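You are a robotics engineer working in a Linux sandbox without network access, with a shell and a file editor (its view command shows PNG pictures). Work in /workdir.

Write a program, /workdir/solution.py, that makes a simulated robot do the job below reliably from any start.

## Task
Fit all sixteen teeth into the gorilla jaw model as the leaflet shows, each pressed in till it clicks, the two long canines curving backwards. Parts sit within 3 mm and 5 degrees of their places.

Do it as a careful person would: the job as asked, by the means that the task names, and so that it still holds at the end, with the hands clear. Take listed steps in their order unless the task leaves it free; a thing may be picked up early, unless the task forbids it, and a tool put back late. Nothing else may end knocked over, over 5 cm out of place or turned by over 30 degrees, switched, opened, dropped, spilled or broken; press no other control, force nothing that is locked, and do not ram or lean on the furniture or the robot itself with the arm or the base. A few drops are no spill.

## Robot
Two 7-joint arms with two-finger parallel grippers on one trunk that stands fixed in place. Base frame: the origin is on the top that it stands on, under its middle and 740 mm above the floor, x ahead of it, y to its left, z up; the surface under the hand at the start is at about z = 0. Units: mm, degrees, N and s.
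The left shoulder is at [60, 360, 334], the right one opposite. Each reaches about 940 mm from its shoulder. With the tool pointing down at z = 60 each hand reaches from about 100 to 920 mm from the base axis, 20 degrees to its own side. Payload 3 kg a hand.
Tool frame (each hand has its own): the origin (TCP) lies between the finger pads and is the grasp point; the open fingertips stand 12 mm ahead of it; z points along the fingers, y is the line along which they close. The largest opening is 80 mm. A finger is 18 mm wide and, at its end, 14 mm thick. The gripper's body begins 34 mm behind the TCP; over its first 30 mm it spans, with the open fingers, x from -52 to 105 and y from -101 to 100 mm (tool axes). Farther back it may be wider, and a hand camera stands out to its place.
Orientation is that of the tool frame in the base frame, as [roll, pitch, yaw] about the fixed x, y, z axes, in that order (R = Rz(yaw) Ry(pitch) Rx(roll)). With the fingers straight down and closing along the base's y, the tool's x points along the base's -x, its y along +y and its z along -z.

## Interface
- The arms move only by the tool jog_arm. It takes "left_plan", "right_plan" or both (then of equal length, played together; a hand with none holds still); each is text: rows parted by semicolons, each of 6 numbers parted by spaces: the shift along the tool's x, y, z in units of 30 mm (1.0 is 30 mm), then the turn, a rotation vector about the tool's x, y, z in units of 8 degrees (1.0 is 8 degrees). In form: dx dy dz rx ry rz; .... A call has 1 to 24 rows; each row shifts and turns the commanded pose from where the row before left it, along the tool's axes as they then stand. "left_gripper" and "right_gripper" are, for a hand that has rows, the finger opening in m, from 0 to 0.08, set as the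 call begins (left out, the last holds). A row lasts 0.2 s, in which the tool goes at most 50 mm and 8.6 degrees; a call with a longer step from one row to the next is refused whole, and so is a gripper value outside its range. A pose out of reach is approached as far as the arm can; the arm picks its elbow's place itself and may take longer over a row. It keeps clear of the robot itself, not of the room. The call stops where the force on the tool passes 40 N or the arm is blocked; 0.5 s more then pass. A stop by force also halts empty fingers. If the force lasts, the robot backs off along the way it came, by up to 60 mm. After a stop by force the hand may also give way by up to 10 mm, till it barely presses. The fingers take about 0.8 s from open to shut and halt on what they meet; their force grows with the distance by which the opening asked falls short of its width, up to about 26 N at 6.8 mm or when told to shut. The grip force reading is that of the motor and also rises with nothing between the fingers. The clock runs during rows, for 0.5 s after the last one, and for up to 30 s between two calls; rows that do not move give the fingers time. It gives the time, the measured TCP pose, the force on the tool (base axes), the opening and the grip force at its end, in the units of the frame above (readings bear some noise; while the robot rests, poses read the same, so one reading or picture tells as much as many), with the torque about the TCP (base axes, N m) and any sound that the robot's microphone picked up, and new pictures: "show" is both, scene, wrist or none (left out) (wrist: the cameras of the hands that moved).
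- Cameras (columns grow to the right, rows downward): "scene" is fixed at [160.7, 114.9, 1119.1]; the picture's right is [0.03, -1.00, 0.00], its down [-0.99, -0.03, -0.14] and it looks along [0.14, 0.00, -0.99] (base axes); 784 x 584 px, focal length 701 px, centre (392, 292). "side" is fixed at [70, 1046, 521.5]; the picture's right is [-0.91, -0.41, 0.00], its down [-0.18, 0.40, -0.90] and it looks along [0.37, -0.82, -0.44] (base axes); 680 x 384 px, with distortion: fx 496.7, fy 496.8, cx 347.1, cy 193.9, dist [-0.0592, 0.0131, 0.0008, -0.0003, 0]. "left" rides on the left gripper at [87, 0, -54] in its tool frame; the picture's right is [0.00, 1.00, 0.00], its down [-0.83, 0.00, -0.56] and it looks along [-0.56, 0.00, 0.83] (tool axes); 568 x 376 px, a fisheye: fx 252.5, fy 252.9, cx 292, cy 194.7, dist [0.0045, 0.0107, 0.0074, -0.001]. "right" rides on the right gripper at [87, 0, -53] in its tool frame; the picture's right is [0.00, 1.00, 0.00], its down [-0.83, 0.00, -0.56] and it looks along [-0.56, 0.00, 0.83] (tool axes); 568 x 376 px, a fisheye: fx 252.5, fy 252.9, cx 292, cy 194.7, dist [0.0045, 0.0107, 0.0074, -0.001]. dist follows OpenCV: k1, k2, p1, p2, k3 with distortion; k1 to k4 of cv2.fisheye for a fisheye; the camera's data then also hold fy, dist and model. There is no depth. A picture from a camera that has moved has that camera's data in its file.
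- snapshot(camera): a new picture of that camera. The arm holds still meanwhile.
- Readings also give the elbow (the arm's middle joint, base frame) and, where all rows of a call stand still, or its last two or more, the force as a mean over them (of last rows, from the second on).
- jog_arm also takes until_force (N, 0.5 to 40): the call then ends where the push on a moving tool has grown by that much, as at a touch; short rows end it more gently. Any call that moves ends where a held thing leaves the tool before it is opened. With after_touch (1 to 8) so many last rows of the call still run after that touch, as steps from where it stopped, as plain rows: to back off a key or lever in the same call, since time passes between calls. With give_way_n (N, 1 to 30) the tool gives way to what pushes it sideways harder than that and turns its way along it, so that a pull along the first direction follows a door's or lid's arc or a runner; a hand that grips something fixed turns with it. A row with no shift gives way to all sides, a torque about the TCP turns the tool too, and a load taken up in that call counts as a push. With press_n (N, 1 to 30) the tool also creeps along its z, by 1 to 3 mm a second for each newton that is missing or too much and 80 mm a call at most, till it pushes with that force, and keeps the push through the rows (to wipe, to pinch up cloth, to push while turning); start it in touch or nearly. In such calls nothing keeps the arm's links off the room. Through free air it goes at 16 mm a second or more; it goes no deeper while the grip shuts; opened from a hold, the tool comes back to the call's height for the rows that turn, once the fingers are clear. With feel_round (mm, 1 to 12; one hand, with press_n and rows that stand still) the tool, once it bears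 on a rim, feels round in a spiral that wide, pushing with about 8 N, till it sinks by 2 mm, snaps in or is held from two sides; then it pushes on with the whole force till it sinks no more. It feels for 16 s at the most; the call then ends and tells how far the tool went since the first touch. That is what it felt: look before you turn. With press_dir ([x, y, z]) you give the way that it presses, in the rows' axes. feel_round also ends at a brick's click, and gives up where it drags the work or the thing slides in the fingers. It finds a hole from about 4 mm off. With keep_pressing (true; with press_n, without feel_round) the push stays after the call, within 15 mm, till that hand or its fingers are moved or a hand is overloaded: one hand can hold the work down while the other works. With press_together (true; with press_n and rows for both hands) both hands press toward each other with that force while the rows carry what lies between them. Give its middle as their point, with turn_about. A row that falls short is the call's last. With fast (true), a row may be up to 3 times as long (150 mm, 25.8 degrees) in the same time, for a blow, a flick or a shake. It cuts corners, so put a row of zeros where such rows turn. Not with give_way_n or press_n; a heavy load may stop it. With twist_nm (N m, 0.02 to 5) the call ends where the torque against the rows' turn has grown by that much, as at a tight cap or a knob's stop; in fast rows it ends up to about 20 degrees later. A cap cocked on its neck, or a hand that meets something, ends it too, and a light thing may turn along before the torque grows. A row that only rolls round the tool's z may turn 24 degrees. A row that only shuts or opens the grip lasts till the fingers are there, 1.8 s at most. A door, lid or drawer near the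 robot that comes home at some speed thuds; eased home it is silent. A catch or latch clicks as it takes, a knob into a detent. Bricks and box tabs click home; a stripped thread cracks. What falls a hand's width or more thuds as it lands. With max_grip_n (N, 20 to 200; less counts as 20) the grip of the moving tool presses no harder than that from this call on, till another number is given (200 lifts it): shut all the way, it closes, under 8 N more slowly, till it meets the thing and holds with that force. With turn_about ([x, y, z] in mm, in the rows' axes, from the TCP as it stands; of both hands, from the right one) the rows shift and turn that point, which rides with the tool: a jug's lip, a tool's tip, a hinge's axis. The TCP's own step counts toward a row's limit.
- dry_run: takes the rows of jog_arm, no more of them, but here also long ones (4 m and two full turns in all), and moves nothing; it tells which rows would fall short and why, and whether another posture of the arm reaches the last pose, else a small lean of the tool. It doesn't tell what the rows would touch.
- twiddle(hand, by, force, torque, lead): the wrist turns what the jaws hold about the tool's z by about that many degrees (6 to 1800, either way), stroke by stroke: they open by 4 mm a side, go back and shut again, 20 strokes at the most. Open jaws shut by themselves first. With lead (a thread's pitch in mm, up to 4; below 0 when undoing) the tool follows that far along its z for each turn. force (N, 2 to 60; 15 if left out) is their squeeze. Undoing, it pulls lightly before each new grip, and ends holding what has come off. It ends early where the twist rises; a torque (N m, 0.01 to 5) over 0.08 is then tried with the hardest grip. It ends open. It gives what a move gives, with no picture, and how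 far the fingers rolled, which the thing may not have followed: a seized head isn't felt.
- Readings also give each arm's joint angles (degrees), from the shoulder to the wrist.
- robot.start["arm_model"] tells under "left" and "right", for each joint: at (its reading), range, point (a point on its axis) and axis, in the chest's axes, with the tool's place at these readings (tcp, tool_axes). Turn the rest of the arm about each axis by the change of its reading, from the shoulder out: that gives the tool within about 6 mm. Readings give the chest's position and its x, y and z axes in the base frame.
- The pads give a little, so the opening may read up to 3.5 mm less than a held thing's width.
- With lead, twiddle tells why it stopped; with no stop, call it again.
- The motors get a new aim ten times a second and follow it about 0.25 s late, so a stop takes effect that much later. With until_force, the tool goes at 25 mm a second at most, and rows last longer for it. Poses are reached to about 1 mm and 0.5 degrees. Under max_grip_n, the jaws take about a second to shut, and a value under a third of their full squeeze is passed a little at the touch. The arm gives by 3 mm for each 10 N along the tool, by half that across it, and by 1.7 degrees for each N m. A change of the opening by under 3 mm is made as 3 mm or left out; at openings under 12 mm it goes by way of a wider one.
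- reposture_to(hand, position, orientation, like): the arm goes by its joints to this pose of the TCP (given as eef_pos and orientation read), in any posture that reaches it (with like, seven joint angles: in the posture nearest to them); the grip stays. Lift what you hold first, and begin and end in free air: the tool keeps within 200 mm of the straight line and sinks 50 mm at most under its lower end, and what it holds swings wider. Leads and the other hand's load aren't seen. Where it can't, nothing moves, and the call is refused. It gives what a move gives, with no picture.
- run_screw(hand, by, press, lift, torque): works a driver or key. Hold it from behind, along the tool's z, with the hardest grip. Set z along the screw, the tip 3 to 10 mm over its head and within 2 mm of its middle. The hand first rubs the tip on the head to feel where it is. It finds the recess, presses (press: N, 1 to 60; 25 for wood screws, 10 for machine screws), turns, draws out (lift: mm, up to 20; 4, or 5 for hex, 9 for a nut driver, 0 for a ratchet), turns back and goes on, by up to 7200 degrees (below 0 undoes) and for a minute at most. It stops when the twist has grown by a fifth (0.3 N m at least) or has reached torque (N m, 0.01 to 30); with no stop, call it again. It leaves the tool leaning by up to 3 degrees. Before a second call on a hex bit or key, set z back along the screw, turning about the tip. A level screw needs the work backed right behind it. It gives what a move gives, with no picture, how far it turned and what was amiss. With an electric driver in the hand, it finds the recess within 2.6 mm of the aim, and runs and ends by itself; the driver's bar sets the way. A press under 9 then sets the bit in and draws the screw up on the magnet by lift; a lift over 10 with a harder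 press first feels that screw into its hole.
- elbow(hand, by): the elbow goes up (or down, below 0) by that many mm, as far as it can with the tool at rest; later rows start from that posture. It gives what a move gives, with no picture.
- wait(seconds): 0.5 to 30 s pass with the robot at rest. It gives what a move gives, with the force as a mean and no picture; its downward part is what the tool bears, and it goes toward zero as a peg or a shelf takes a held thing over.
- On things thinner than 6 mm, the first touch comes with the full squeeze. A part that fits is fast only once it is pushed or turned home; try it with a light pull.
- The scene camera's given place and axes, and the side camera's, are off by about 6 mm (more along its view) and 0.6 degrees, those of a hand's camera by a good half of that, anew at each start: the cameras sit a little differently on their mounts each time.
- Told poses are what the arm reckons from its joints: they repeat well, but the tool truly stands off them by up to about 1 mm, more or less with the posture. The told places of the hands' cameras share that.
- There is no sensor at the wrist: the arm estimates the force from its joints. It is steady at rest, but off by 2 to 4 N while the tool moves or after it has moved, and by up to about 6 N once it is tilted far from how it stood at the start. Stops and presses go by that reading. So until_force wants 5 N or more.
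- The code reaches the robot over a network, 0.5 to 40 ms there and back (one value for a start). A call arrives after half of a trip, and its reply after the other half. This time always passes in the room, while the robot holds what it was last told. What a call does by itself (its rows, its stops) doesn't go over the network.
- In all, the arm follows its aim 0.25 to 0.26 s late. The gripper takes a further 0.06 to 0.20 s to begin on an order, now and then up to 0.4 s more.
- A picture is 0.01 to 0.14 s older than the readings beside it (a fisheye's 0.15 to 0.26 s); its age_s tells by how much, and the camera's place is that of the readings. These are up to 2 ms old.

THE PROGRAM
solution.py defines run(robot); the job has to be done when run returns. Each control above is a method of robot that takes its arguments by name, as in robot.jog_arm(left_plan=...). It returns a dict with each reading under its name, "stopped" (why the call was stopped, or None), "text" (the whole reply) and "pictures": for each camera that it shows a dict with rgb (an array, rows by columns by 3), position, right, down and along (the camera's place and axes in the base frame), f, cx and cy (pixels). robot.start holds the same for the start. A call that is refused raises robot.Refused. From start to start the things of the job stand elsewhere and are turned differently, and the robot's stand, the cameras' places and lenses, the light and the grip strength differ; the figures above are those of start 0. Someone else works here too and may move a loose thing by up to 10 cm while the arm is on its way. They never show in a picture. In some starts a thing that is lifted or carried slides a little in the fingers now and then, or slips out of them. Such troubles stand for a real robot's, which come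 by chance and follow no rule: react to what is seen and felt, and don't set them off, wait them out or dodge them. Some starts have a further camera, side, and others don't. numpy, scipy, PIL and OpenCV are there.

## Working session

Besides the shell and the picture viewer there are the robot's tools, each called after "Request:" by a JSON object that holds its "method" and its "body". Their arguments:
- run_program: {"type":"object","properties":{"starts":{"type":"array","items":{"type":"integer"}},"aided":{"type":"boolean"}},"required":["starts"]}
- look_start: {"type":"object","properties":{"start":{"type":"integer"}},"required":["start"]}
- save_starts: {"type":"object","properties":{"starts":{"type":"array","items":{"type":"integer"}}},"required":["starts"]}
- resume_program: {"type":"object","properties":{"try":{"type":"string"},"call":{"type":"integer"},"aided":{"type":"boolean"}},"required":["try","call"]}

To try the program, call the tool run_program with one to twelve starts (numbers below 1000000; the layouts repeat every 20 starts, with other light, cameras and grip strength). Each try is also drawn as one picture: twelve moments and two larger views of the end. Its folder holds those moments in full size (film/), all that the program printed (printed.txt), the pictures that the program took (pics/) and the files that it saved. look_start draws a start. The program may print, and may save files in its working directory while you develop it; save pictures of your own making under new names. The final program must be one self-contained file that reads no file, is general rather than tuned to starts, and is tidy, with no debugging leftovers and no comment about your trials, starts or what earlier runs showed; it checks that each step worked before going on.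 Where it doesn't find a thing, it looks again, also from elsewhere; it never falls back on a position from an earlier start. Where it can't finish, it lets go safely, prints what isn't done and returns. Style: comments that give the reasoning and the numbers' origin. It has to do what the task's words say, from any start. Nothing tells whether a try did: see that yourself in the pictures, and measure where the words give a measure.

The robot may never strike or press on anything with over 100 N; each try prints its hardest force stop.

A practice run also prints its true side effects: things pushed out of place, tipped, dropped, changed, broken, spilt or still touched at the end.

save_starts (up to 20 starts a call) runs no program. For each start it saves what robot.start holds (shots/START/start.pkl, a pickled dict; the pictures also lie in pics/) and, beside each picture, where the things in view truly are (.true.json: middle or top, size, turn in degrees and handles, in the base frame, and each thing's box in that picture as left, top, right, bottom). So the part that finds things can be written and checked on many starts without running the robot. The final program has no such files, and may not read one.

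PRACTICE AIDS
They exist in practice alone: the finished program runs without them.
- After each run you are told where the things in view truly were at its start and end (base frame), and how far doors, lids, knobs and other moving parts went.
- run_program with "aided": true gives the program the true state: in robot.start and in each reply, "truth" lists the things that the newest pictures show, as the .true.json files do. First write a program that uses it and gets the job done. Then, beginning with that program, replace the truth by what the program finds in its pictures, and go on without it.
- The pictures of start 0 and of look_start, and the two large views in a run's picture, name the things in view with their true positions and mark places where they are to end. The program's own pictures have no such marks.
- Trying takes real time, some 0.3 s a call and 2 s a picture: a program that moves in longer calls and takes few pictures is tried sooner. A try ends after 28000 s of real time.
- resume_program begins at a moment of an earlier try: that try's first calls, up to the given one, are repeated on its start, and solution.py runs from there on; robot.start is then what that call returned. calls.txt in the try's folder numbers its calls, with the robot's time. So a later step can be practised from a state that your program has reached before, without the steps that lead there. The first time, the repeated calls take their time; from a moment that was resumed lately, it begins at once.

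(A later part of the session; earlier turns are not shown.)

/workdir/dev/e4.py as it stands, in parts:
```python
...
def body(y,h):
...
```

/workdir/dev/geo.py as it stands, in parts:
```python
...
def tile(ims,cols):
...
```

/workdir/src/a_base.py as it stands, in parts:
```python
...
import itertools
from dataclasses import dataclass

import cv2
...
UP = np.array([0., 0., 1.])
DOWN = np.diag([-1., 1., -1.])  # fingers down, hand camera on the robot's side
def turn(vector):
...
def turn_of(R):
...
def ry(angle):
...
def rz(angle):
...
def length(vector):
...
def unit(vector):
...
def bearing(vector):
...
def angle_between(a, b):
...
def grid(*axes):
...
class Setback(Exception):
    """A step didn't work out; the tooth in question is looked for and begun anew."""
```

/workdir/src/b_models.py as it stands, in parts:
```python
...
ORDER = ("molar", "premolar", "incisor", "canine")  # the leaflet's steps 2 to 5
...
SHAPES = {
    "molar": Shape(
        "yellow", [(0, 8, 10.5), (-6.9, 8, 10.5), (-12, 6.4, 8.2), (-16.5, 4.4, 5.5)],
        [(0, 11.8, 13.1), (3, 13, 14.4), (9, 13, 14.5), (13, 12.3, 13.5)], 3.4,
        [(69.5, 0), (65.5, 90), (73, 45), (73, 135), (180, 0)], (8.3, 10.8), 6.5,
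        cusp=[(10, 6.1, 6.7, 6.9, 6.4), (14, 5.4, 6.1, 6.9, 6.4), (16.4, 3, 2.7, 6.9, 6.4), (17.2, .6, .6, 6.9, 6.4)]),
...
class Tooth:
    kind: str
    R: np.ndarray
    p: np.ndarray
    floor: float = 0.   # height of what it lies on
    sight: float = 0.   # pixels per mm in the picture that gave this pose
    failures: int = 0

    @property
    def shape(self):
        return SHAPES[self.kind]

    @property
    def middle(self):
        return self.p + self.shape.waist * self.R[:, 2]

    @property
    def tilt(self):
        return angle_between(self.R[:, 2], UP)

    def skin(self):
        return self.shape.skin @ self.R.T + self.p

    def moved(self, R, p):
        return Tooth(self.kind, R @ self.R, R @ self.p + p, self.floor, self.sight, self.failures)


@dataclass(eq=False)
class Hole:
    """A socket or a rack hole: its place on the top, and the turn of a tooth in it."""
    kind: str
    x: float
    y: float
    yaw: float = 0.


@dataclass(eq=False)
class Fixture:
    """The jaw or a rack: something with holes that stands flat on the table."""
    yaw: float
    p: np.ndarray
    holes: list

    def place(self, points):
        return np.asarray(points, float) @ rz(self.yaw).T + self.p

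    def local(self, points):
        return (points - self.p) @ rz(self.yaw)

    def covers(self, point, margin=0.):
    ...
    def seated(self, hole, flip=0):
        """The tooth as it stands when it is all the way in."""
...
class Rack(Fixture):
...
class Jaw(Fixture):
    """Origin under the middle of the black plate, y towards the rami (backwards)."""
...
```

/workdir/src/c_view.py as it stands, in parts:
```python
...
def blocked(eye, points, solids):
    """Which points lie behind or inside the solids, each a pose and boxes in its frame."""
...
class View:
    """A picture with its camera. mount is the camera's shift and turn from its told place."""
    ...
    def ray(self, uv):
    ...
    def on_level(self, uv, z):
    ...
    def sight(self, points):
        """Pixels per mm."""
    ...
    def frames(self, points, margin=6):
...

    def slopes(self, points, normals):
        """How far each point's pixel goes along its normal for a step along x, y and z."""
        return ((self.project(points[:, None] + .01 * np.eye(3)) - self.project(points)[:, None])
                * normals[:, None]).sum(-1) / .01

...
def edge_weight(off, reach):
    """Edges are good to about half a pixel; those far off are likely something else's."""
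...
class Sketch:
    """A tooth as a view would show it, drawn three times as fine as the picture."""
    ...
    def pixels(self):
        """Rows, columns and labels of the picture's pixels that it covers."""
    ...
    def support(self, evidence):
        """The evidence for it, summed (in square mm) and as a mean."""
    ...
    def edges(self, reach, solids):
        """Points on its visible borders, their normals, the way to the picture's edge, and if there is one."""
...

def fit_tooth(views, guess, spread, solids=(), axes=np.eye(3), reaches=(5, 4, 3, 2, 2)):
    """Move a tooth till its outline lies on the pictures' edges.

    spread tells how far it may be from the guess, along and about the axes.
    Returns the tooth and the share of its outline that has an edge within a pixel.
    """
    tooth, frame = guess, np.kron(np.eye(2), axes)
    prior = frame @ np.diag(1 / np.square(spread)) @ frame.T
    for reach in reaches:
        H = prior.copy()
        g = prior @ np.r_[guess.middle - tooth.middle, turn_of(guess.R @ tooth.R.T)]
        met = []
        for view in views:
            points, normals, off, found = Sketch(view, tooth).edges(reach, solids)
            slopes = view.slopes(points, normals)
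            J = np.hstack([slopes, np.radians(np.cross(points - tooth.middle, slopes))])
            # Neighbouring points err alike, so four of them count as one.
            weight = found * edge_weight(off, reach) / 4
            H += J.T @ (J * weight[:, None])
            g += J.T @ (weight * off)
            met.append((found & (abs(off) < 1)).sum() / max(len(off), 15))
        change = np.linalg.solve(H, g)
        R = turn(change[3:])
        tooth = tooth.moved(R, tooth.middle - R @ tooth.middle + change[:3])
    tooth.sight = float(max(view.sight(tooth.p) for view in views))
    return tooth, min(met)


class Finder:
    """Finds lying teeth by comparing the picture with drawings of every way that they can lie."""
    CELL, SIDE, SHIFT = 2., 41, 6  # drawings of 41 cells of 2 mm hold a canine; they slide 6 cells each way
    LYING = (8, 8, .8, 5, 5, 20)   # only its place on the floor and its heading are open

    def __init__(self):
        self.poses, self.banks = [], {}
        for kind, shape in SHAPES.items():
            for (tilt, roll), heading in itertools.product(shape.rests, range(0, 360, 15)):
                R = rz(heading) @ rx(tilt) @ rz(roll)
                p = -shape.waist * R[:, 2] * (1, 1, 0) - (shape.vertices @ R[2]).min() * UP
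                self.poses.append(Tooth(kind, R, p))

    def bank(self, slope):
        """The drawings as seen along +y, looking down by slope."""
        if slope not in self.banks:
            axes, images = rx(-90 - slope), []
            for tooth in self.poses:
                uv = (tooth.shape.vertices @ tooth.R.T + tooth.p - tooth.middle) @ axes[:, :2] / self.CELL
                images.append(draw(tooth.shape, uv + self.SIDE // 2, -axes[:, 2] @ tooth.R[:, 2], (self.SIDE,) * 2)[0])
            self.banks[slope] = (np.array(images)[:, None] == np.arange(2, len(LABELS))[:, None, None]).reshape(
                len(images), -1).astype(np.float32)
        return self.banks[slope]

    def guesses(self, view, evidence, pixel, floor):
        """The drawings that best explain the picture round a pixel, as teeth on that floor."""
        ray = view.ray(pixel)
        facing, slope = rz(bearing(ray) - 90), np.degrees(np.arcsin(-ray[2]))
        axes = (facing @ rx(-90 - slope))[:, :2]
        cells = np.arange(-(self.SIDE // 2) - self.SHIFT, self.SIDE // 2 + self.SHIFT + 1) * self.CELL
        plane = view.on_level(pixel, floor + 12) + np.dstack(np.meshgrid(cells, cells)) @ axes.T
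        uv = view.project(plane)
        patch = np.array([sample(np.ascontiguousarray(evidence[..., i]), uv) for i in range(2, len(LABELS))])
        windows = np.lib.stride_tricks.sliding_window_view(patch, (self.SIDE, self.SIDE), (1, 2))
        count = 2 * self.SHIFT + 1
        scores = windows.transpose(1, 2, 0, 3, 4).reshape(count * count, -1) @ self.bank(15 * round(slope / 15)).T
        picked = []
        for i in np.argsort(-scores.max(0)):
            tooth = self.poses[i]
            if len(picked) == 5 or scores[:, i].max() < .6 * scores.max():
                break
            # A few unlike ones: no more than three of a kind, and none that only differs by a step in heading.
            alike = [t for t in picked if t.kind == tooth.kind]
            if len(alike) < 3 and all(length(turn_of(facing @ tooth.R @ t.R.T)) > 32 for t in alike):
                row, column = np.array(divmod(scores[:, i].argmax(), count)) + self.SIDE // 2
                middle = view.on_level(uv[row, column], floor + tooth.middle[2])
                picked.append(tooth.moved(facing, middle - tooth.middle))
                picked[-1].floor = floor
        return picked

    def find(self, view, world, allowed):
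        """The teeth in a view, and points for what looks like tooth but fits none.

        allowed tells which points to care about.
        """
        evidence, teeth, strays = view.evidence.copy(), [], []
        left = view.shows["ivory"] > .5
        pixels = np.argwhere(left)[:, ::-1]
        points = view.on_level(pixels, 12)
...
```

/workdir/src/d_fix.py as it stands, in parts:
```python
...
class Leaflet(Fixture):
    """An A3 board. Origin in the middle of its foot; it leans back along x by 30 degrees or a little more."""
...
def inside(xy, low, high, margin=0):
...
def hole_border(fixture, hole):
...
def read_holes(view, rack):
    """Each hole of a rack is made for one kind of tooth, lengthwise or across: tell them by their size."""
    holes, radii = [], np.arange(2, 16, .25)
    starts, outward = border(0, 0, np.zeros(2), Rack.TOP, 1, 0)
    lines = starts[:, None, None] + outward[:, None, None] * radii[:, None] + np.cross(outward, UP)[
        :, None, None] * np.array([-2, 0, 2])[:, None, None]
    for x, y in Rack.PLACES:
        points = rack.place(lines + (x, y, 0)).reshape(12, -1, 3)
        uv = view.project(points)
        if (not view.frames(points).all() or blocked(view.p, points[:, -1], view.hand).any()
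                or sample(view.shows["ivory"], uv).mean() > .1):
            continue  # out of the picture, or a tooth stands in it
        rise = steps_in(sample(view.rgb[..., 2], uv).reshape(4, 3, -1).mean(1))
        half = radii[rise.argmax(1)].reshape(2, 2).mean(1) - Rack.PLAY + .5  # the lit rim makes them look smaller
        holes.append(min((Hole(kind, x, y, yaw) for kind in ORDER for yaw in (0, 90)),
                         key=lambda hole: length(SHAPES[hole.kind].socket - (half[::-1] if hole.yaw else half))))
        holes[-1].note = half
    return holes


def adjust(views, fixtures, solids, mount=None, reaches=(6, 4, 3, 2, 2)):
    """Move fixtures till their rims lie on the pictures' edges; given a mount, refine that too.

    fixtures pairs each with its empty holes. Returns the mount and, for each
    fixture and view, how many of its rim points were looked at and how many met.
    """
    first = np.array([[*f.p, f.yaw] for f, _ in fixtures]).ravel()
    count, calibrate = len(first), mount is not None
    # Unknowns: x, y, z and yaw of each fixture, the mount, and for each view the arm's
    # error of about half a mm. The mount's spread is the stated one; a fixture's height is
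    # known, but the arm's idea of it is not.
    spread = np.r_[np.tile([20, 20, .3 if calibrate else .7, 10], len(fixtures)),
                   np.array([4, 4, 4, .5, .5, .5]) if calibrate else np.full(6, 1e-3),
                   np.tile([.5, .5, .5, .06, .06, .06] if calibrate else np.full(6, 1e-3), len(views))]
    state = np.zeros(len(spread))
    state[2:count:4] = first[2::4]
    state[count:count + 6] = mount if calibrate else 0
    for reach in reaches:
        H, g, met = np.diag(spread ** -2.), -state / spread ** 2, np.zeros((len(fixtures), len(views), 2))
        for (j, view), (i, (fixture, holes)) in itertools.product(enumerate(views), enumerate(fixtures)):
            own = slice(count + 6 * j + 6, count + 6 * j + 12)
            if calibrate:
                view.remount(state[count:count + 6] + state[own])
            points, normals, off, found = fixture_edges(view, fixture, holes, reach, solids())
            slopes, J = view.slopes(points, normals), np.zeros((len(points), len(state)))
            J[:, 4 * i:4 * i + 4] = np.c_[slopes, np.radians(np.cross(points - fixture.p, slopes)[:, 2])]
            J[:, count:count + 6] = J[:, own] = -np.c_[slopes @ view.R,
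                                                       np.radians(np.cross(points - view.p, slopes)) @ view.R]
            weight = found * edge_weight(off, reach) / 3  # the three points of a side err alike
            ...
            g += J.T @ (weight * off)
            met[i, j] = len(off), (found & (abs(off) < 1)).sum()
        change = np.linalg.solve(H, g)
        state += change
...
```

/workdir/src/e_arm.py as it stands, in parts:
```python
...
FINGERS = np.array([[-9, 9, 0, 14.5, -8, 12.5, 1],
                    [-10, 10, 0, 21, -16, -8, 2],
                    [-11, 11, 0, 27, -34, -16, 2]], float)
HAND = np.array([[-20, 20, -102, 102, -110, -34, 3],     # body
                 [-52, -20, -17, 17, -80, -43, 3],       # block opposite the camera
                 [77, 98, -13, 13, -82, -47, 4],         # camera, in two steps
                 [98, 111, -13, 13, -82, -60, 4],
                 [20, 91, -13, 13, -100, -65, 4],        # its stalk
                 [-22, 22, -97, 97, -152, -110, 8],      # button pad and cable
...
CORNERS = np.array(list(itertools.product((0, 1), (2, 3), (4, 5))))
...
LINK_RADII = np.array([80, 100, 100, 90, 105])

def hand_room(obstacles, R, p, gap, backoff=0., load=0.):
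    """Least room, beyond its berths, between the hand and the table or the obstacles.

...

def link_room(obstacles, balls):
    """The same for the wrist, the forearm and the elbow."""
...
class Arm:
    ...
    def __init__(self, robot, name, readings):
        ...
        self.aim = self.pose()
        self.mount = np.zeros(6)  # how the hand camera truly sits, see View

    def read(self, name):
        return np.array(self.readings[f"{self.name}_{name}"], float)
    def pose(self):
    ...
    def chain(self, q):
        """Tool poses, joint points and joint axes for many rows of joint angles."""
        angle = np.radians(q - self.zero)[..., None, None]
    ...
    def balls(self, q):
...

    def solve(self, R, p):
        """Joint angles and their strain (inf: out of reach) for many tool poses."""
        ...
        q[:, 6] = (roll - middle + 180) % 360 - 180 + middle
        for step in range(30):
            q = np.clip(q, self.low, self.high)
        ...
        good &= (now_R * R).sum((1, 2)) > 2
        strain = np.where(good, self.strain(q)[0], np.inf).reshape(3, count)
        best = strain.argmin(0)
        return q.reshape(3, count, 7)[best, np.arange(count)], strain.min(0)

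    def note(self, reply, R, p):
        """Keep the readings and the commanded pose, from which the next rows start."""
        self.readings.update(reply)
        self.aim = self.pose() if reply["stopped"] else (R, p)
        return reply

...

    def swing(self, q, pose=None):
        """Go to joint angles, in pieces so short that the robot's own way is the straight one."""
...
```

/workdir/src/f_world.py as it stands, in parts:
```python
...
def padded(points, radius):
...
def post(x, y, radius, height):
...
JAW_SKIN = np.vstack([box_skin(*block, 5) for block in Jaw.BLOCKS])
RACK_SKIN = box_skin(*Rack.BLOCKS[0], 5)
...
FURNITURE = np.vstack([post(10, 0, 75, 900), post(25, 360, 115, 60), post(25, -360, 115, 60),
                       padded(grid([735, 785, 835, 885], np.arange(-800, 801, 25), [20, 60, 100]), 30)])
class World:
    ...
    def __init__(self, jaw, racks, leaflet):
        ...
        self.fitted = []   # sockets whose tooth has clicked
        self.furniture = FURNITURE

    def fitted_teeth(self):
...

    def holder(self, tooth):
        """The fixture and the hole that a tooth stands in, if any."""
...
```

```bash
cd /workdir/src; python - <<'E'
s=open('a_base.py').read()
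s=s.replace("from dataclasses import dataclass\n","from dataclasses import dataclass, replace\n")
open('a_base.py','w').write(s)

s=open('b_models.py').read()
s=s.replace("""    sight: float = 0.   # pixels per mm in the picture that gave this pose
""","""    trust: float = 0.   # how good the picture was that gave this pose; about 1 from 25 cm
""")
s=s.replace("""        return Tooth(self.kind, R @ self.R, R @ self.p + p, self.floor, self.sight, self.failures)
""","""        return replace(self, R=R @ self.R, p=R @ self.p + p)

    def turned(self, R, about):
        return self.moved(R, about - R @ about)
""")
open('b_models.py','w').write(s)

s=open('c_view.py').read()
s=s.replace("""    def slopes(self, points, normals):""","""    def plain(self, tooth, solids):
        \"\"\"The share of a tooth's crown that is in plain view.\"\"\"
        points = tooth.skin()[tooth.shape.skin[:, 2] > 2][::4]
        return (self.frames(points) & ~blocked(self.p, points, solids + self.hand)).mean()

    def slopes(self, points, normals):""")
s=s.replace("""        R = turn(change[3:])
        tooth = tooth.moved(R, tooth.middle - R @ tooth.middle + change[:3])
    tooth.sight = float(max(view.sight(tooth.p) for view in views))
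    return tooth, min(met)
""","""        tooth = tooth.turned(turn(change[3:]), tooth.middle).moved(np.eye(3), change[:3])
    return tooth, met
""")
s=s.replace('''def fit_tooth(views, guess, spread, solids=(), axes=np.eye(3), reaches=(5, 4, 3, 2, 2)):
    """Move a tooth till its outline lies on the pictures' edges.
''','''def fit_tooth(view, guess, spread, solids=(), axes=np.eye(3), reaches=(5, 4, 3, 2, 2)):
    """Move a tooth till its outline lies on the picture's edges.
''')
s=s.replace("""        H = prior.copy()
        g = prior @ np.r_[guess.middle - tooth.middle, turn_of(guess.R @ tooth.R.T)]
        met = []
        for view in views:
            points, normals, off, found = Sketch(view, tooth).edges(reach, solids)
            slopes = view.slopes(points, normals)
            J = np.hstack([slopes, np.radians(np.cross(points - tooth.middle, slopes))])
            # Neighbouring points err alike, so four of them count as one.
            weight = found * edge_weight(off, reach) / 4
            H += J.T @ (J * weight[:, None])
            g += J.T @ (weight * off)
            met.append((found & (abs(off) < 1)).sum() / max(len(off), 15))
        change = np.linalg.solve(H, g)
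""","""        points, normals, off, found = Sketch(view, tooth).edges(reach, [*solids, *view.hand])
        slopes = view.slopes(points, normals)
        J = np.hstack([slopes, np.radians(np.cross(points - tooth.middle, slopes))])
        weight = found * edge_weight(off, reach) / 4  # neighbouring points err alike: four count as one
        back = np.r_[guess.middle - tooth.middle, turn_of(guess.R @ tooth.R.T)]
        change = np.linalg.solve(prior + J.T @ (J * weight[:, None]), prior @ back + J.T @ (weight * off))
        met = (found & (abs(off) < max(1, .6 * view.sight(tooth.p)))).sum() / max(len(off), 15)
""")
s=s.replace("Returns the tooth and the share of its outline that has an edge within a pixel.","Returns the tooth and the share of its outline that has an edge within a pixel or 0.6 mm.")
a=s.index("    def find(self, view, world, allowed):")
s=s[:a]+'''    def find(self, view, world):
        """The loose teeth in a view, and balls for what looks like tooth but fits none."""
        evidence, solids, teeth, strays = view.evidence.copy(), world.solids(), [], []
        left = view.shows["ivory"] > .5
        left = cv2.morphologyEx(left.astype(np.uint8), cv2.MORPH_OPEN, np.ones((3, 3))) > 0
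        points = view.on_level(np.argwhere(left)[:, ::-1], 12)
        left[left] = (on_table(points) & (view.sight(points) > FAINT) & view.frames(points)
                      & ~blocked(view.p, points, view.hand + world.pale_solids()))
        for _ in range(30):
            # Begin at the thickest patch of ivory; even an incisor on its side is 10 mm wide.
            depth = cv2.distanceTransform(left.astype(np.uint8), cv2.DIST_L2, 3)
            pixel = np.array(np.unravel_index(depth.argmax(), depth.shape)[::-1])
            floors = world.floors(view, pixel)
            spot = view.on_level(pixel, max(floors) + 12)
            if depth.max() < 2.5:
                break
            done = cv2.circle(np.zeros(left.shape, np.uint8), pixel.tolist(), int(depth.max()) + 1, 1, -1)
            if depth.max() > 3 * view.sight(spot):
                options = [(guess, STANDING) for guess in world.standing(view, pixel)] + [
                    (guess, LYING) for floor in floors for guess in self.guesses(view, evidence, pixel, floor)]
                tooth = self.best_fit(view, evidence, options, world, solids)
                if tooth is None:
                    strays.append(np.r_[spot, depth.max() / view.sight(spot) + 4])
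                else:
                    teeth.append(tooth)
                    rows, columns, _ = Sketch(view, tooth).pixels()
                    evidence[rows, columns] = np.minimum(evidence[rows, columns], -.2)
                    done[rows, columns] = 1
            left &= cv2.dilate(done, np.ones((3, 3))) == 0
        return teeth, strays

    @staticmethod
    def best_fit(view, evidence, options, world, solids):
        best, best_score = None, 0
        for guess, spread in options:
            tooth, met = fit_tooth(view, guess, spread, solids, reaches=(4, 3, 2, 2))
            total, mean = Sketch(view, tooth).support(evidence)
            if mean > .3 and met > .5 and total * met > best_score and world.has_room(tooth):
                best, best_score = tooth, total * met
                tooth.trust = float(view.sight(tooth.p) * met ** 2 * view.plain(tooth, solids) ** 2)
        return best
'''
s=s.replace('''class Finder:
    """Finds lying teeth by comparing the picture with drawings of every way that they can lie."""
    CELL, SIDE, SHIFT = 2., 41, 6  # drawings of 41 cells of 2 mm hold a canine; they slide 6 cells each way
    LYING = (8, 8, .8, 5, 5, 20)   # only its place on the floor and its heading are open
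''','''LYING = (8, 8, .8, 5, 5, 20)      # only its place on the floor and its heading are open
STANDING = (1, 1, 1.5, 4, 4, 5)   # the play of a tooth in its hole
FAINT = .65                       # pixels per mm under which the kinds can't be told apart


def on_table(points):
    """The part of the top where teeth can lie: before the wall, and off the arms' bases and the post."""
    x, y = points[..., 0], points[..., 1]
    return (x > 60) & (x < 760) & (abs(y) < 760) & (np.hypot(x - 25, abs(y) - 360) > 125)


class Finder:
    """Finds lying teeth by comparing the picture with drawings of every way that they can lie."""
    CELL, SIDE, SHIFT = 2., 41, 6  # drawings of 41 cells of 2 mm hold a canine; they slide 6 cells each way
''')
s=s.replace("        ray = view.ray(pixel)\n        facing","        ray = view.ray(pixel)\n        facing")
s=s.replace("""                picked.append(tooth.moved(facing, middle - tooth.middle))
                picked[-1].floor = floor
""","""                picked.append(replace(tooth.moved(facing, middle - tooth.middle), floor=floor))
""")
open('c_view.py','w').write(s)

s=open('d_fix.py').read()
s=s.replace("        holes[-1].note = half\n","")
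s=s.replace("def adjust(views, fixtures, solids, mount=None, reaches=(6, 4, 3, 2, 2)):","def adjust(views, fixtures, solids, mount=None, loose=20., reaches=(6, 4, 3, 2, 2)):")
s=s.replace("""    fixtures pairs each with its empty holes. Returns the mount and, for each
    fixture and view, how many of its rim points were looked at and how many met.
""","""    fixtures pairs each with its empty holes; loose is how far they may be off. Returns
    the mount and, for each fixture, how many rim points were looked at and how many met.
""")
s=s.replace("np.tile([20, 20, .3 if calibrate else .7, 10], len(fixtures))","np.tile([loose, loose, .3 if calibrate else .7, loose / 3], len(fixtures))")
s=s.replace("np.zeros((len(fixtures), len(views), 2))","np.zeros((len(fixtures), 2))").replace("met[i, j] = len(off)","met[i] += len(off)")
open('d_fix.py','w').write(s)

s=open('e_arm.py').read()
a=s.index("def hand_room("); b=s.index("def link_room(")
s=s[:a]+'''def hand_boxes(shut, gap):
    """The hand's boxes while the fingers move between two openings."""
    return np.vstack([FINGERS + np.array([0, 0, shut, gap, 0, 0, 0]) / 2, HAND])


def underside(boxes, R):
    """How far the hand, berths included, reaches below its TCP."""
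    corners = boxes[:, CORNERS]
    heights = corners[..., 0] * R[2, 0] - abs(corners[..., 1] * R[2, 1]) + corners[..., 2] * R[2, 2]
    return (boxes[:, 6] - heights.min(1)).max()


def hand_room(obstacles, boxes, R, p):
    """Least room, beyond its berths, between the hand and obstacles (rows of x, y, z, radius).

    Nothing here overhangs, so where the hand has room it can also come straight down.
    """
    if underside(boxes, R) > p[2]:
        return -99.
    local = (obstacles[:, :3] - p) @ R
    near = (abs(local - (30, 0, -140)) - obstacles[:, 3:] < (110, 130, 180)).all(1)
    x, y, z = local[near].T[..., None]
    dx = np.maximum(np.maximum(boxes[:, 0] - x, x - boxes[:, 1]), 0)
    dy = np.maximum(np.maximum(boxes[:, 2] - abs(y), abs(y) - boxes[:, 3]), 0)
    dz = np.maximum(np.maximum(boxes[:, 4] - z, z - boxes[:, 5]), 0)
    return (np.sqrt(dx * dx + dy * dy + dz * dz) - boxes[:, 6] - obstacles[near, 3:]).min(initial=20.)


'''+s[b:]
a=s.index("    def solve(self, R, p):"); b=s.index("        for step in range(30):")
s=s[:a]+'''    def postures(self, R, p):
        """Three first guesses for each tool pose: elbow up, and swung to either side."""
        q = np.repeat([[0., 0, 0, 130, 0, 50, 0], [-45, 25, 45, 130, -30, 40, 0],
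                       [45, 25, -45, 130, 30, 40, 0]], len(p), 0)
        R, p = np.tile(R, (3, 1, 1)), np.tile(p, (3, 1))
        q[:, 0] -= bearing((p - 200 * R[:, :, 2] - self.shoulder).T)
        rest = self.chain(q)[0].transpose(0, 2, 1) @ R
        roll = -np.degrees(np.arctan2(rest[:, 1, 0] - rest[:, 0, 1], rest[:, 0, 0] + rest[:, 1, 1]))
        middle = (self.low[6] + self.high[6]) / 2
        q[:, 6] = (roll - middle + 180) % 360 - 180 + middle
        return q

    def solve(self, R, p, near=None):
        """Joint angles and their strain (inf: out of reach) for many tool poses."""
        count = len(p)
        q = self.postures(R, p) if near is None else near
        R, p = np.tile(R, (len(q) // count, 1, 1)), np.tile(p, (len(q) // count, 1))
'''+s[b:]
s=s.replace(".reshape(3, count)\n",".reshape(-1, count)\n").replace("q.reshape(3, count, 7)","q.reshape(-1, count, 7)")
s=s.replace('''    def swing(self, q, pose=None):''','''    def look(self):
        view = View(self.robot.snapshot(camera=self.name)["pictures"][self.name], self.mount)
        gap = float(self.read("finger_gap"))
        finger = hand_boxes(gap, gap)[:len(FINGERS), :6].reshape(-1, 3, 2).transpose(0, 2, 1) + [[-2, 0, -2], [2, 3, 2]]
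        view.hand = [(*self.pose(), np.vstack([finger, np.sort(finger * (1, -1, 1), 1)]))]
        return view

    def swing(self, q, pose=None):''')
s=s.replace("""        self.readings.update(reply)
""","""        self.readings.update(reply)
        self.clicks += "snap" in str(reply.get("heard"))
""")
s=s.replace("""        self.mount = np.zeros(6)  # how the hand camera truly sits, see View
""","""        self.mount = np.zeros(6)  # how the hand camera truly sits, see View
        self.clicks = 0           # how many the microphone has picked up during this arm's moves
""")
open('e_arm.py','w').write(s)

s=open('f_world.py').read()
a=s.index("    def holder(self, tooth):")
s=s[:a]+'''    @property
    def fixtures(self):
        return [self.jaw, *self.racks]

    def holder(self, tooth):
        """The fixture and the hole that a tooth stands in, if any."""
        for fixture in self.fixtures if tooth.tilt < 30 else ():
            for hole in fixture.holes:
                off = tooth.p - fixture.place([hole.x, hole.y, fixture.SEAT])
                if length(off[:2]) < 7 and -4 < off[2] < 14:
                    return fixture, hole
        return None, None

    def empty(self, fixture, without=None):
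        """Its holes that have no tooth in or on them."""
        parts = np.vstack([padded(t.skin(), 12) for t in self.teeth if t is not without]
                          + [np.reshape(self.strays, (-1, 4))])
        return [hole for hole in fixture.holes if hole not in self.fitted and not (
            length(parts[:, :3] - fixture.place([hole.x, hole.y, fixture.TOP + 6])) < parts[:, 3]).any()]

    def solids(self):
        """What may hide a tooth or a rim, for blocked()."""
        crowns = [(t.R, t.p, np.array([[np.r_[-t.shape.half, 0], np.r_[t.shape.half, 17]]]))
                  for t in self.fitted_teeth()]
        return [(rz(f.yaw), f.p, f.BLOCKS) for f in self.fixtures] + crowns

    def pale_solids(self):
        """What looks like a loose tooth and isn't: the rami, the fitted teeth, the leaflet."""
        rami = (rz(self.jaw.yaw), self.jaw.p, Jaw.BLOCKS[4:] + [[-4], [4]])
        board = (rz(self.leaflet.yaw) @ ry(30), self.leaflet.p, np.array([[[-12, -232, -30], [200, 232, 320]]]))
        return [rami, board] + [(t.R, t.p, np.array([[t.shape.vertices.min(0) - 2, t.shape.vertices.max(0) + 2]]))
                                for t in self.fitted_teeth()]

    def floors(self, view, pixel):
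        """Heights of what a tooth at this pixel may lie on."""
        tops = {0.} if not any(f.covers(view.on_level(pixel, f.BLOCKS[0, 1, 2]), -25) for f in self.fixtures) else set()
        for fixture in self.fixtures:
            tops |= {high[2] for low, high in fixture.BLOCKS[:4]
                     if inside(fixture.local(view.on_level(pixel, high[2] + 12))[:2], low, high, 5)}
        return sorted(tops) or [0.]

    def standing(self, view, pixel):
        """Teeth that could stand in a hole at this pixel; any kind in a hole that wasn't read."""
        guesses = []
        for fixture in self.fixtures:
            holes = [hole for hole in fixture.holes if hole not in self.fitted]
            if fixture is not self.jaw:
                unread = {tuple(place) for place in Rack.PLACES} - {(hole.x, hole.y) for hole in holes}
                holes += [Hole(kind, x, y, yaw) for x, y in unread for kind in ORDER for yaw in (0, 90)]
            seen = fixture.local(view.on_level(pixel, fixture.TOP + 12))[:2]
            guesses += [fixture.seated(hole, flip) for hole in holes if length(seen - (hole.x, hole.y)) < 20
                        for flip in ((0, 180) if hole.kind == "canine" else (0,))]
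        return guesses

    def has_room(self, tooth):
        """No tooth reaches into a fixture but by its root into a hole, and none floats beside one."""
        skin, borne = tooth.skin()[(tooth.shape.skin[:, 2] > 0) | (tooth.tilt > 30)], not tooth.floor
        for fixture in self.fixtures:
            local = fixture.local(skin)[:, None]
            if ((local > fixture.BLOCKS[:, 0] + 4) & (local < fixture.BLOCKS[:, 1] - 4)).all(-1).any():
                return False
            borne |= any(high[2] == tooth.floor and inside(fixture.local(tooth.middle)[:2], low, high, 3)
                         for low, high in fixture.BLOCKS)
        return bool(borne)

    def obstacles(self, without=None):
        """Everything to keep clear of, as rows of x, y, z and radius."""
        teeth = [tooth for tooth in self.teeth + self.fitted_teeth() if tooth is not without]
        return np.vstack([self.furniture, padded(self.leaflet.place(Leaflet.FACE), 12),
                          padded(self.jaw.place(JAW_SKIN), .5), np.reshape(self.strays, (-1, 4))]
                         + [padded(rack.place(RACK_SKIN), .5) for rack in self.racks]
                         + [padded(tooth.skin(), .5) for tooth in teeth])

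    def take_in(self, view):
        """Bring the loose teeth up to date with a picture."""
        found, strays = self.finder.find(view, self)
        solids = self.solids()
        # One that should be in plain view and doesn't show has been moved.
        self.teeth = [t for t in self.teeth if view.sight(t.p) < FAINT or view.plain(t, solids) < .8
                      or Sketch(view, t).support(view.evidence)[1] > .15]
        for tooth in found:
            same = [t for t in self.teeth if length(t.middle - tooth.middle) < 15]
            if all(tooth.trust > .8 * t.trust for t in same):
                tooth.failures = max([t.failures for t in same], default=0)
                self.teeth = [t for t in self.teeth if t not in same] + [tooth]
        self.strays = [s for s in self.strays if view.sight(s[:3]) < FAINT or not view.frames(s[:3], 30)
                       or blocked(view.p, s[None, :3], solids + view.hand)[0]] + strays
        self.strays = [s for s in self.strays if all(length(t.skin() - s[:3]).min() > 12 for t in self.teeth)]
        # A hole that a tooth hid from the start is of that tooth's kind.
        for rack, tooth in itertools.product(self.racks, [t for t in found if t.tilt < 30 and t.trust > .5]):
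            x, y = place = Rack.PLACES[length(Rack.PLACES - rack.local(tooth.p)[:2]).argmin()]
            if length(place - rack.local(tooth.p)[:2]) < 5 and all((h.x, h.y) != (x, y) for h in rack.holes):
                rack.holes.append(Hole(tooth.kind, x, y, round((bearing(tooth.R[:, 0]) - rack.yaw) / 90) % 2 * 90))
'''
s=s.replace("        self.furniture = FURNITURE\n","        self.furniture, self.finder = FURNITURE, Finder()\n")
open('f_world.py','w').write(s)
E
cat > g_plan.py <<'E'
# ---------------------------------------------------------------- planning

TRAVEL = 145.  # TCP height for going about: a held root then clears the rami (94) and the canines
PARK = np.array([380., 620., 330.])  # beside the racks and out of the scene camera's view


@dataclass(eq=False)
class Hold:
    """A way to hold a tooth: the tool's pose in the tooth's frame, and the width between the pads."""
    R: np.ndarray
    p: np.ndarray
    width: float
    cost: float = 0.

    @classmethod
    def of(cls, tooth, R, p, cost):
        """The hold of a tool at this pose, once it is centred on what its pads will meet."""
        local = (tooth.shape.vertices @ tooth.R.T + tooth.p - p) @ R
        across = local[(abs(local[:, 0]) < 10) & (local[:, 2] < 12), 1]
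        p = p + R[:, 1] * (across.max() + across.min()) / 2
        return cls(tooth.R.T @ R, (p - tooth.p) @ tooth.R, np.ptp(across), cost)

    def tool(self, tooth):
        return tooth.R @ self.R, tooth.R @ self.p + tooth.p

    def tooth(self, kind, R, p):
        return Tooth(kind, R @ self.R.T, p - R @ self.R.T @ self.p)


@dataclass(eq=False)
class Stop:
    """A pose to grip, let go or look from. Costs are in units of an awkward posture."""
    R: np.ndarray
    p: np.ndarray
    cost: float
    hold: Hold = None
    slack: float = 4.         # each finger opens by this much
    tooth: Tooth = None       # the tooth as it is meant to be there
    fixture: Fixture = None
    hole: Hole = None
    arm: Arm = None
    q: np.ndarray = None      # joint angles at the height of travel above it

    @property
    def gap(self):
        return self.hold.width + 2 * self.slack if self.hold else 80.

    def boxes(self):
        return hand_boxes(self.hold.width if self.hold else 80., self.gap)


def raised(p):
    return np.maximum(p, (-np.inf, -np.inf, TRAVEL))


def looking(point, distance, azimuth, slope):
    """The tool pose from which its camera, at (87, 0, -54) and turned by 34 degrees, looks at a point."""
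    R = rz(azimuth) @ ry(slope - 56) @ DOWN
    return R, point - R @ (np.array([87, 0, -54]) + distance * np.array([-.56, 0, .83]))


def leaning_holds(tooth):
    """Across a lying crown, the hand leaning over from the crown's side with its camera up.

    The more it leans now, the less it has to lean the other way to stand the tooth
    up. Past 50 degrees the gripper's body meets the table.
    """
    heading = rz(bearing(tooth.R[:, 2]))
    for lean in range(20, 51, 5):
        R, p = heading @ ry(lean) @ DOWN, tooth.middle + 3 * heading[:, 0]
        p[2] = max(p[2] + 2, tooth.floor + underside(FINGERS, R) + .3)
        yield Hold.of(tooth, R, p, 1. * (lean > 45))


def upright_holds(tooth):
    """From behind a standing crown, closing across the row that it is meant for.

    At 14 mm over the neck the fingertips stay 2 mm off the gum; a canine's tip
    also has to stay off the gripper's body. A shift along the row gives a
    neighbour room, for a finger is wider than an incisor.
    """
    height, across = (15., 0) if tooth.kind == "canine" else (14., 90 * (tooth.kind != "incisor"))
    across = 90 if tooth.kind == "canine" else across
    for yaw, shift in itertools.product((across, across + 180), (0, -3, 3, -6, 6)):
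        R = tooth.R @ rz(yaw) @ DOWN
        yield Hold.of(tooth, R, tooth.p + height * tooth.R[:, 2] + shift * R[:, 0], abs(shift) / 5)


def level_holds(tooth):
    """With an upright hand, along any line on which the pads meet a lying tooth squarely enough."""
    points = tooth.shape.vertices @ tooth.R.T + tooth.p
    height = max(tooth.floor + 14., points[:, 2].max() - 29)
    points = points[points[:, 2] > height - 11.5]
    for yaw in bearing(tooth.R[:, 2]) + np.arange(0, 360, 10):
        R = rz(yaw) @ DOWN
        local = points @ R
        one, other = local[local[:, 1] < local[:, 1].min() + .8], local[local[:, 1] > local[:, 1].max() - .8]
        apart = length(one[:, None, ::2] - other[:, ::2])
        skew = apart.min() / np.ptp(local[:, 1])  # rubber holds a slope of 0.4 with ease
        if skew < .4 and np.ptp(local[:, 1]) < 72:
            i, j = np.unravel_index(apart.argmin(), apart.shape)
            middle = R @ (one[i] + other[j]) / 2
            for shift in (0, -4, 4):
                p = np.r_[middle[:2], height] + shift * R[:, 0]
                hold = Hold.of(tooth, R, p, 6 * skew + abs(shift) / 6 + abs(R[:, 1] @ tooth.R[:, 2]))
                yield hold


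def grips(tooth, holds):
    """With room for the error of a picture on either side, or with little of it where things are tight."""
    return [Stop(*hold.tool(tooth), hold.cost + cost, hold, slack, tooth)
            for hold in holds for slack, cost in ((5.5, 0), (2.5, 1.5))]


def rack_stops(hold, seats):
    """Where to let go so that the root is in a hole and the tooth drops the last few mm by itself."""
    for rack, hole, seat, cost in seats:
        back = -hold.tool(seat)[0][:, 2]
        lean = angle_between(back, UP)
        # The root's taper lets the tooth lean too, which spares the hand as much.
        for ease in (0, 7, 14) if lean > 20 else (0,):
            tooth = seat.turned(turn(ease * unit(np.cross(back, UP) + 1e-9)), seat.p)
            R, p = hold.tool(tooth)
            drop = max(3 + ease / 4, Rack.TOP + rack.p[2] + 1 + underside(hand_boxes(0, 40)[:3], R) - p[2])
            if drop < seat.shape.depth - 6:
                # Centre the part of the root that is just inside the rim.
                by = drop * UP + (drop + 2) * tooth.R[:, 2] * (1, 1, 0)
                yield Stop(R, p + by, cost + ease / 6 + drop / 8 + max(lean - ease - 30, 0) / 10,
                           hold, 4., tooth.moved(np.eye(3), by), rack, hole)


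class Planner:
    """Picks, among the ways to make a move, the one with the most room and the easiest postures."""

    def __init__(self, world, arms):
        self.world, self.arms = world, arms
        self.chance = np.random.default_rng(0)
        self.parked = {}  # for each arm, the other one at rest, as obstacles
        for arm, other in zip(arms, arms[::-1]):
            p = PARK * (1, other.side, 1)
            other.rest = Stop(DOWN, p, 0., arm=other, q=other.solve(DOWN[None], p[None])[0][0])
            hand = padded(p + grid([0], [-50, 50], [70]), 70)
            self.parked[arm] = np.vstack([np.c_[other.balls(other.rest.q)[0], LINK_RADII - 15], hand])

    def reachable(self, stops, arms, without=None):
        """Each stop once for each arm that can come straight down on it, with the cost of that added."""
        obstacles, result = self.world.obstacles(without), []
        rooms = [hand_room(obstacles, stop.boxes(), stop.R, stop.p) for stop in stops]
        stops = [replace(stop, cost=stop.cost + np.exp(-room / 3)) for stop, room in zip(stops, rooms) if room >= 0]
        for arm in arms if stops else ():
            R, p = np.array([stop.R for stop in stops]), np.array([stop.p for stop in stops])
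            q, strain = arm.solve(R, p)
            high_q, high_strain = arm.solve(R, raised(p), q)
            tall = np.vstack([obstacles[obstacles[:, 2] + obstacles[:, 3] > 45][::2], self.parked[arm]])
            for stop, low, high, *row in zip(stops, arm.balls(q), arm.balls(high_q), high_q, strain + high_strain):
                if (row[1] < 12 and link_room(tall, np.array([low, high])) > 0
                        and hand_room(self.parked[arm], stop.boxes(), stop.R, raised(stop.p)) > 0):
                    result.append(replace(stop, cost=stop.cost + row[1] / 2, arm=arm, q=row[0]))
        return result

    def effort(self, stop):
        """A stop's cost with that of getting there, so that a plan stays unless there is a reason."""
        R, p = stop.arm.aim
        return stop.cost + min(length(turn_of(R.T @ stop.R)) / 20, 1) + min(length((p - stop.p)[:2]) / 40, 1)

    def best(self, stops, arms):
        return min(self.reachable(stops, arms), key=self.effort, default=None)

    def pairs(self, tooth, holds, targets, arms):
        """The grips on a tooth from which the same arm can go on to a target, with its cost added."""
        takes = self.reachable(grips(tooth, holds(tooth)), arms, tooth)
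        holds = dict.fromkeys(take.hold for take in takes)
        onward = {}
        for put in self.reachable([stop for hold in holds for stop in targets(hold)], arms, tooth):
            onward[put.hold, put.arm] = min(put.cost, onward.get((put.hold, put.arm), np.inf))
        # After a failure chance has a say, or the same plan would fail the same way.
        return [replace(take, cost=take.cost + onward[take.hold, take.arm] + tooth.failures * self.chance.random())
                for take in takes if (take.hold, take.arm) in onward]

    def socket_stops(self, kind, hold):
        """The next socket on either side. The camera should see it, past the teeth that are in."""
        jaw, solids = self.world.jaw, self.world.solids()
        free = [s for s in jaw.holes if s.kind == kind and s not in self.world.fitted]
        for i, socket in enumerate(free):
            if all(np.hypot(socket.x - s.x, socket.y - s.y) > 35 for s in free[:i]):
                for flip in SHAPES[kind].flips:
                    seat = jaw.seated(socket, flip)
                    R, p = hold.tool(seat)
                    rim = jaw.place(hole_border(jaw, socket)[0]) + UP
                    hidden = blocked(p + R @ (87, 0, -54) + 42 * UP, rim, solids).mean()
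                    yield Stop(R, p, 2 * hidden + i / 10, hold, 3.5, seat, jaw, socket)

    def seats(self, kind, without=None):
        """The empty rack holes from which some arm could take such a tooth to a socket, and at what cost."""
        seats = []
        for rack in self.world.racks:
            for hole in self.world.empty(rack, without):
                for flip in (0, 180) if hole.kind == kind else ():
                    seat = rack.seated(hole, flip)
                    if flip in SHAPES[kind].flips[1:]:  # it looks the same, so the cost is too
                        cost = seats[-1][3]
                    else:
                        cost = min((take.cost for take in self.deliveries(seat, without)), default=np.inf)
                    seats.append((rack, hole, seat, cost))
        return [seat for seat in seats if seat[3] < np.inf]

    def deliveries(self, tooth, without=None):
        return self.pairs(tooth, upright_holds, lambda hold: self.socket_stops(tooth.kind, hold), self.arms)

    def route(self, arm, goal):
        """Joint angles to pass so that the hand stays high and clear: straight, else by a lifted detour."""
        start, boxes = arm.read("joint angles"), hand_boxes(0, 80)
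        obstacles = self.world.obstacles()
        obstacles = np.vstack([obstacles[obstacles[:, 2] + obstacles[:, 3] > 45][::2], self.parked[arm]])

        def rooms(q):
            R, p = arm.chain(q)[:2]
            return np.array([(hand_room(obstacles, boxes, *pose), link_room(obstacles, balls),
                              pose[1][2] - TRAVEL + 30) for *pose, balls in zip(R, p, arm.balls(q))])

        least = np.minimum(rooms(np.array([start, goal])).min(0) - 3, (12, 5, 10))
        for size in np.r_[0, np.linspace(.3, 1.6, 120)]:
            # Leaning the shoulder back and folding the elbow draws the hand up and in.
            aside = size * (self.chance.normal(size=7) * (8, 6, 8, 8, 8, 12, 0) + (0, -14, 0, 8, 0, 0, 0))
            way = [start, goal] if size == 0 else [start, *np.clip([start + aside, goal + aside],
                                                                   arm.low + 6, arm.high - 6), goal]
            legs = (np.linspace(a, b, int((abs(b - a) / (3, 3, 3, 3, 6, 6, 10)).max()) + 2) for a, b in zip(way, way[1:]))
            if all((rooms(leg) >= least).all() for leg in legs):
                return way[1:]
        raise Setback(f"the {arm.name} arm finds no clear way")
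E
```

```text
(no output)
```

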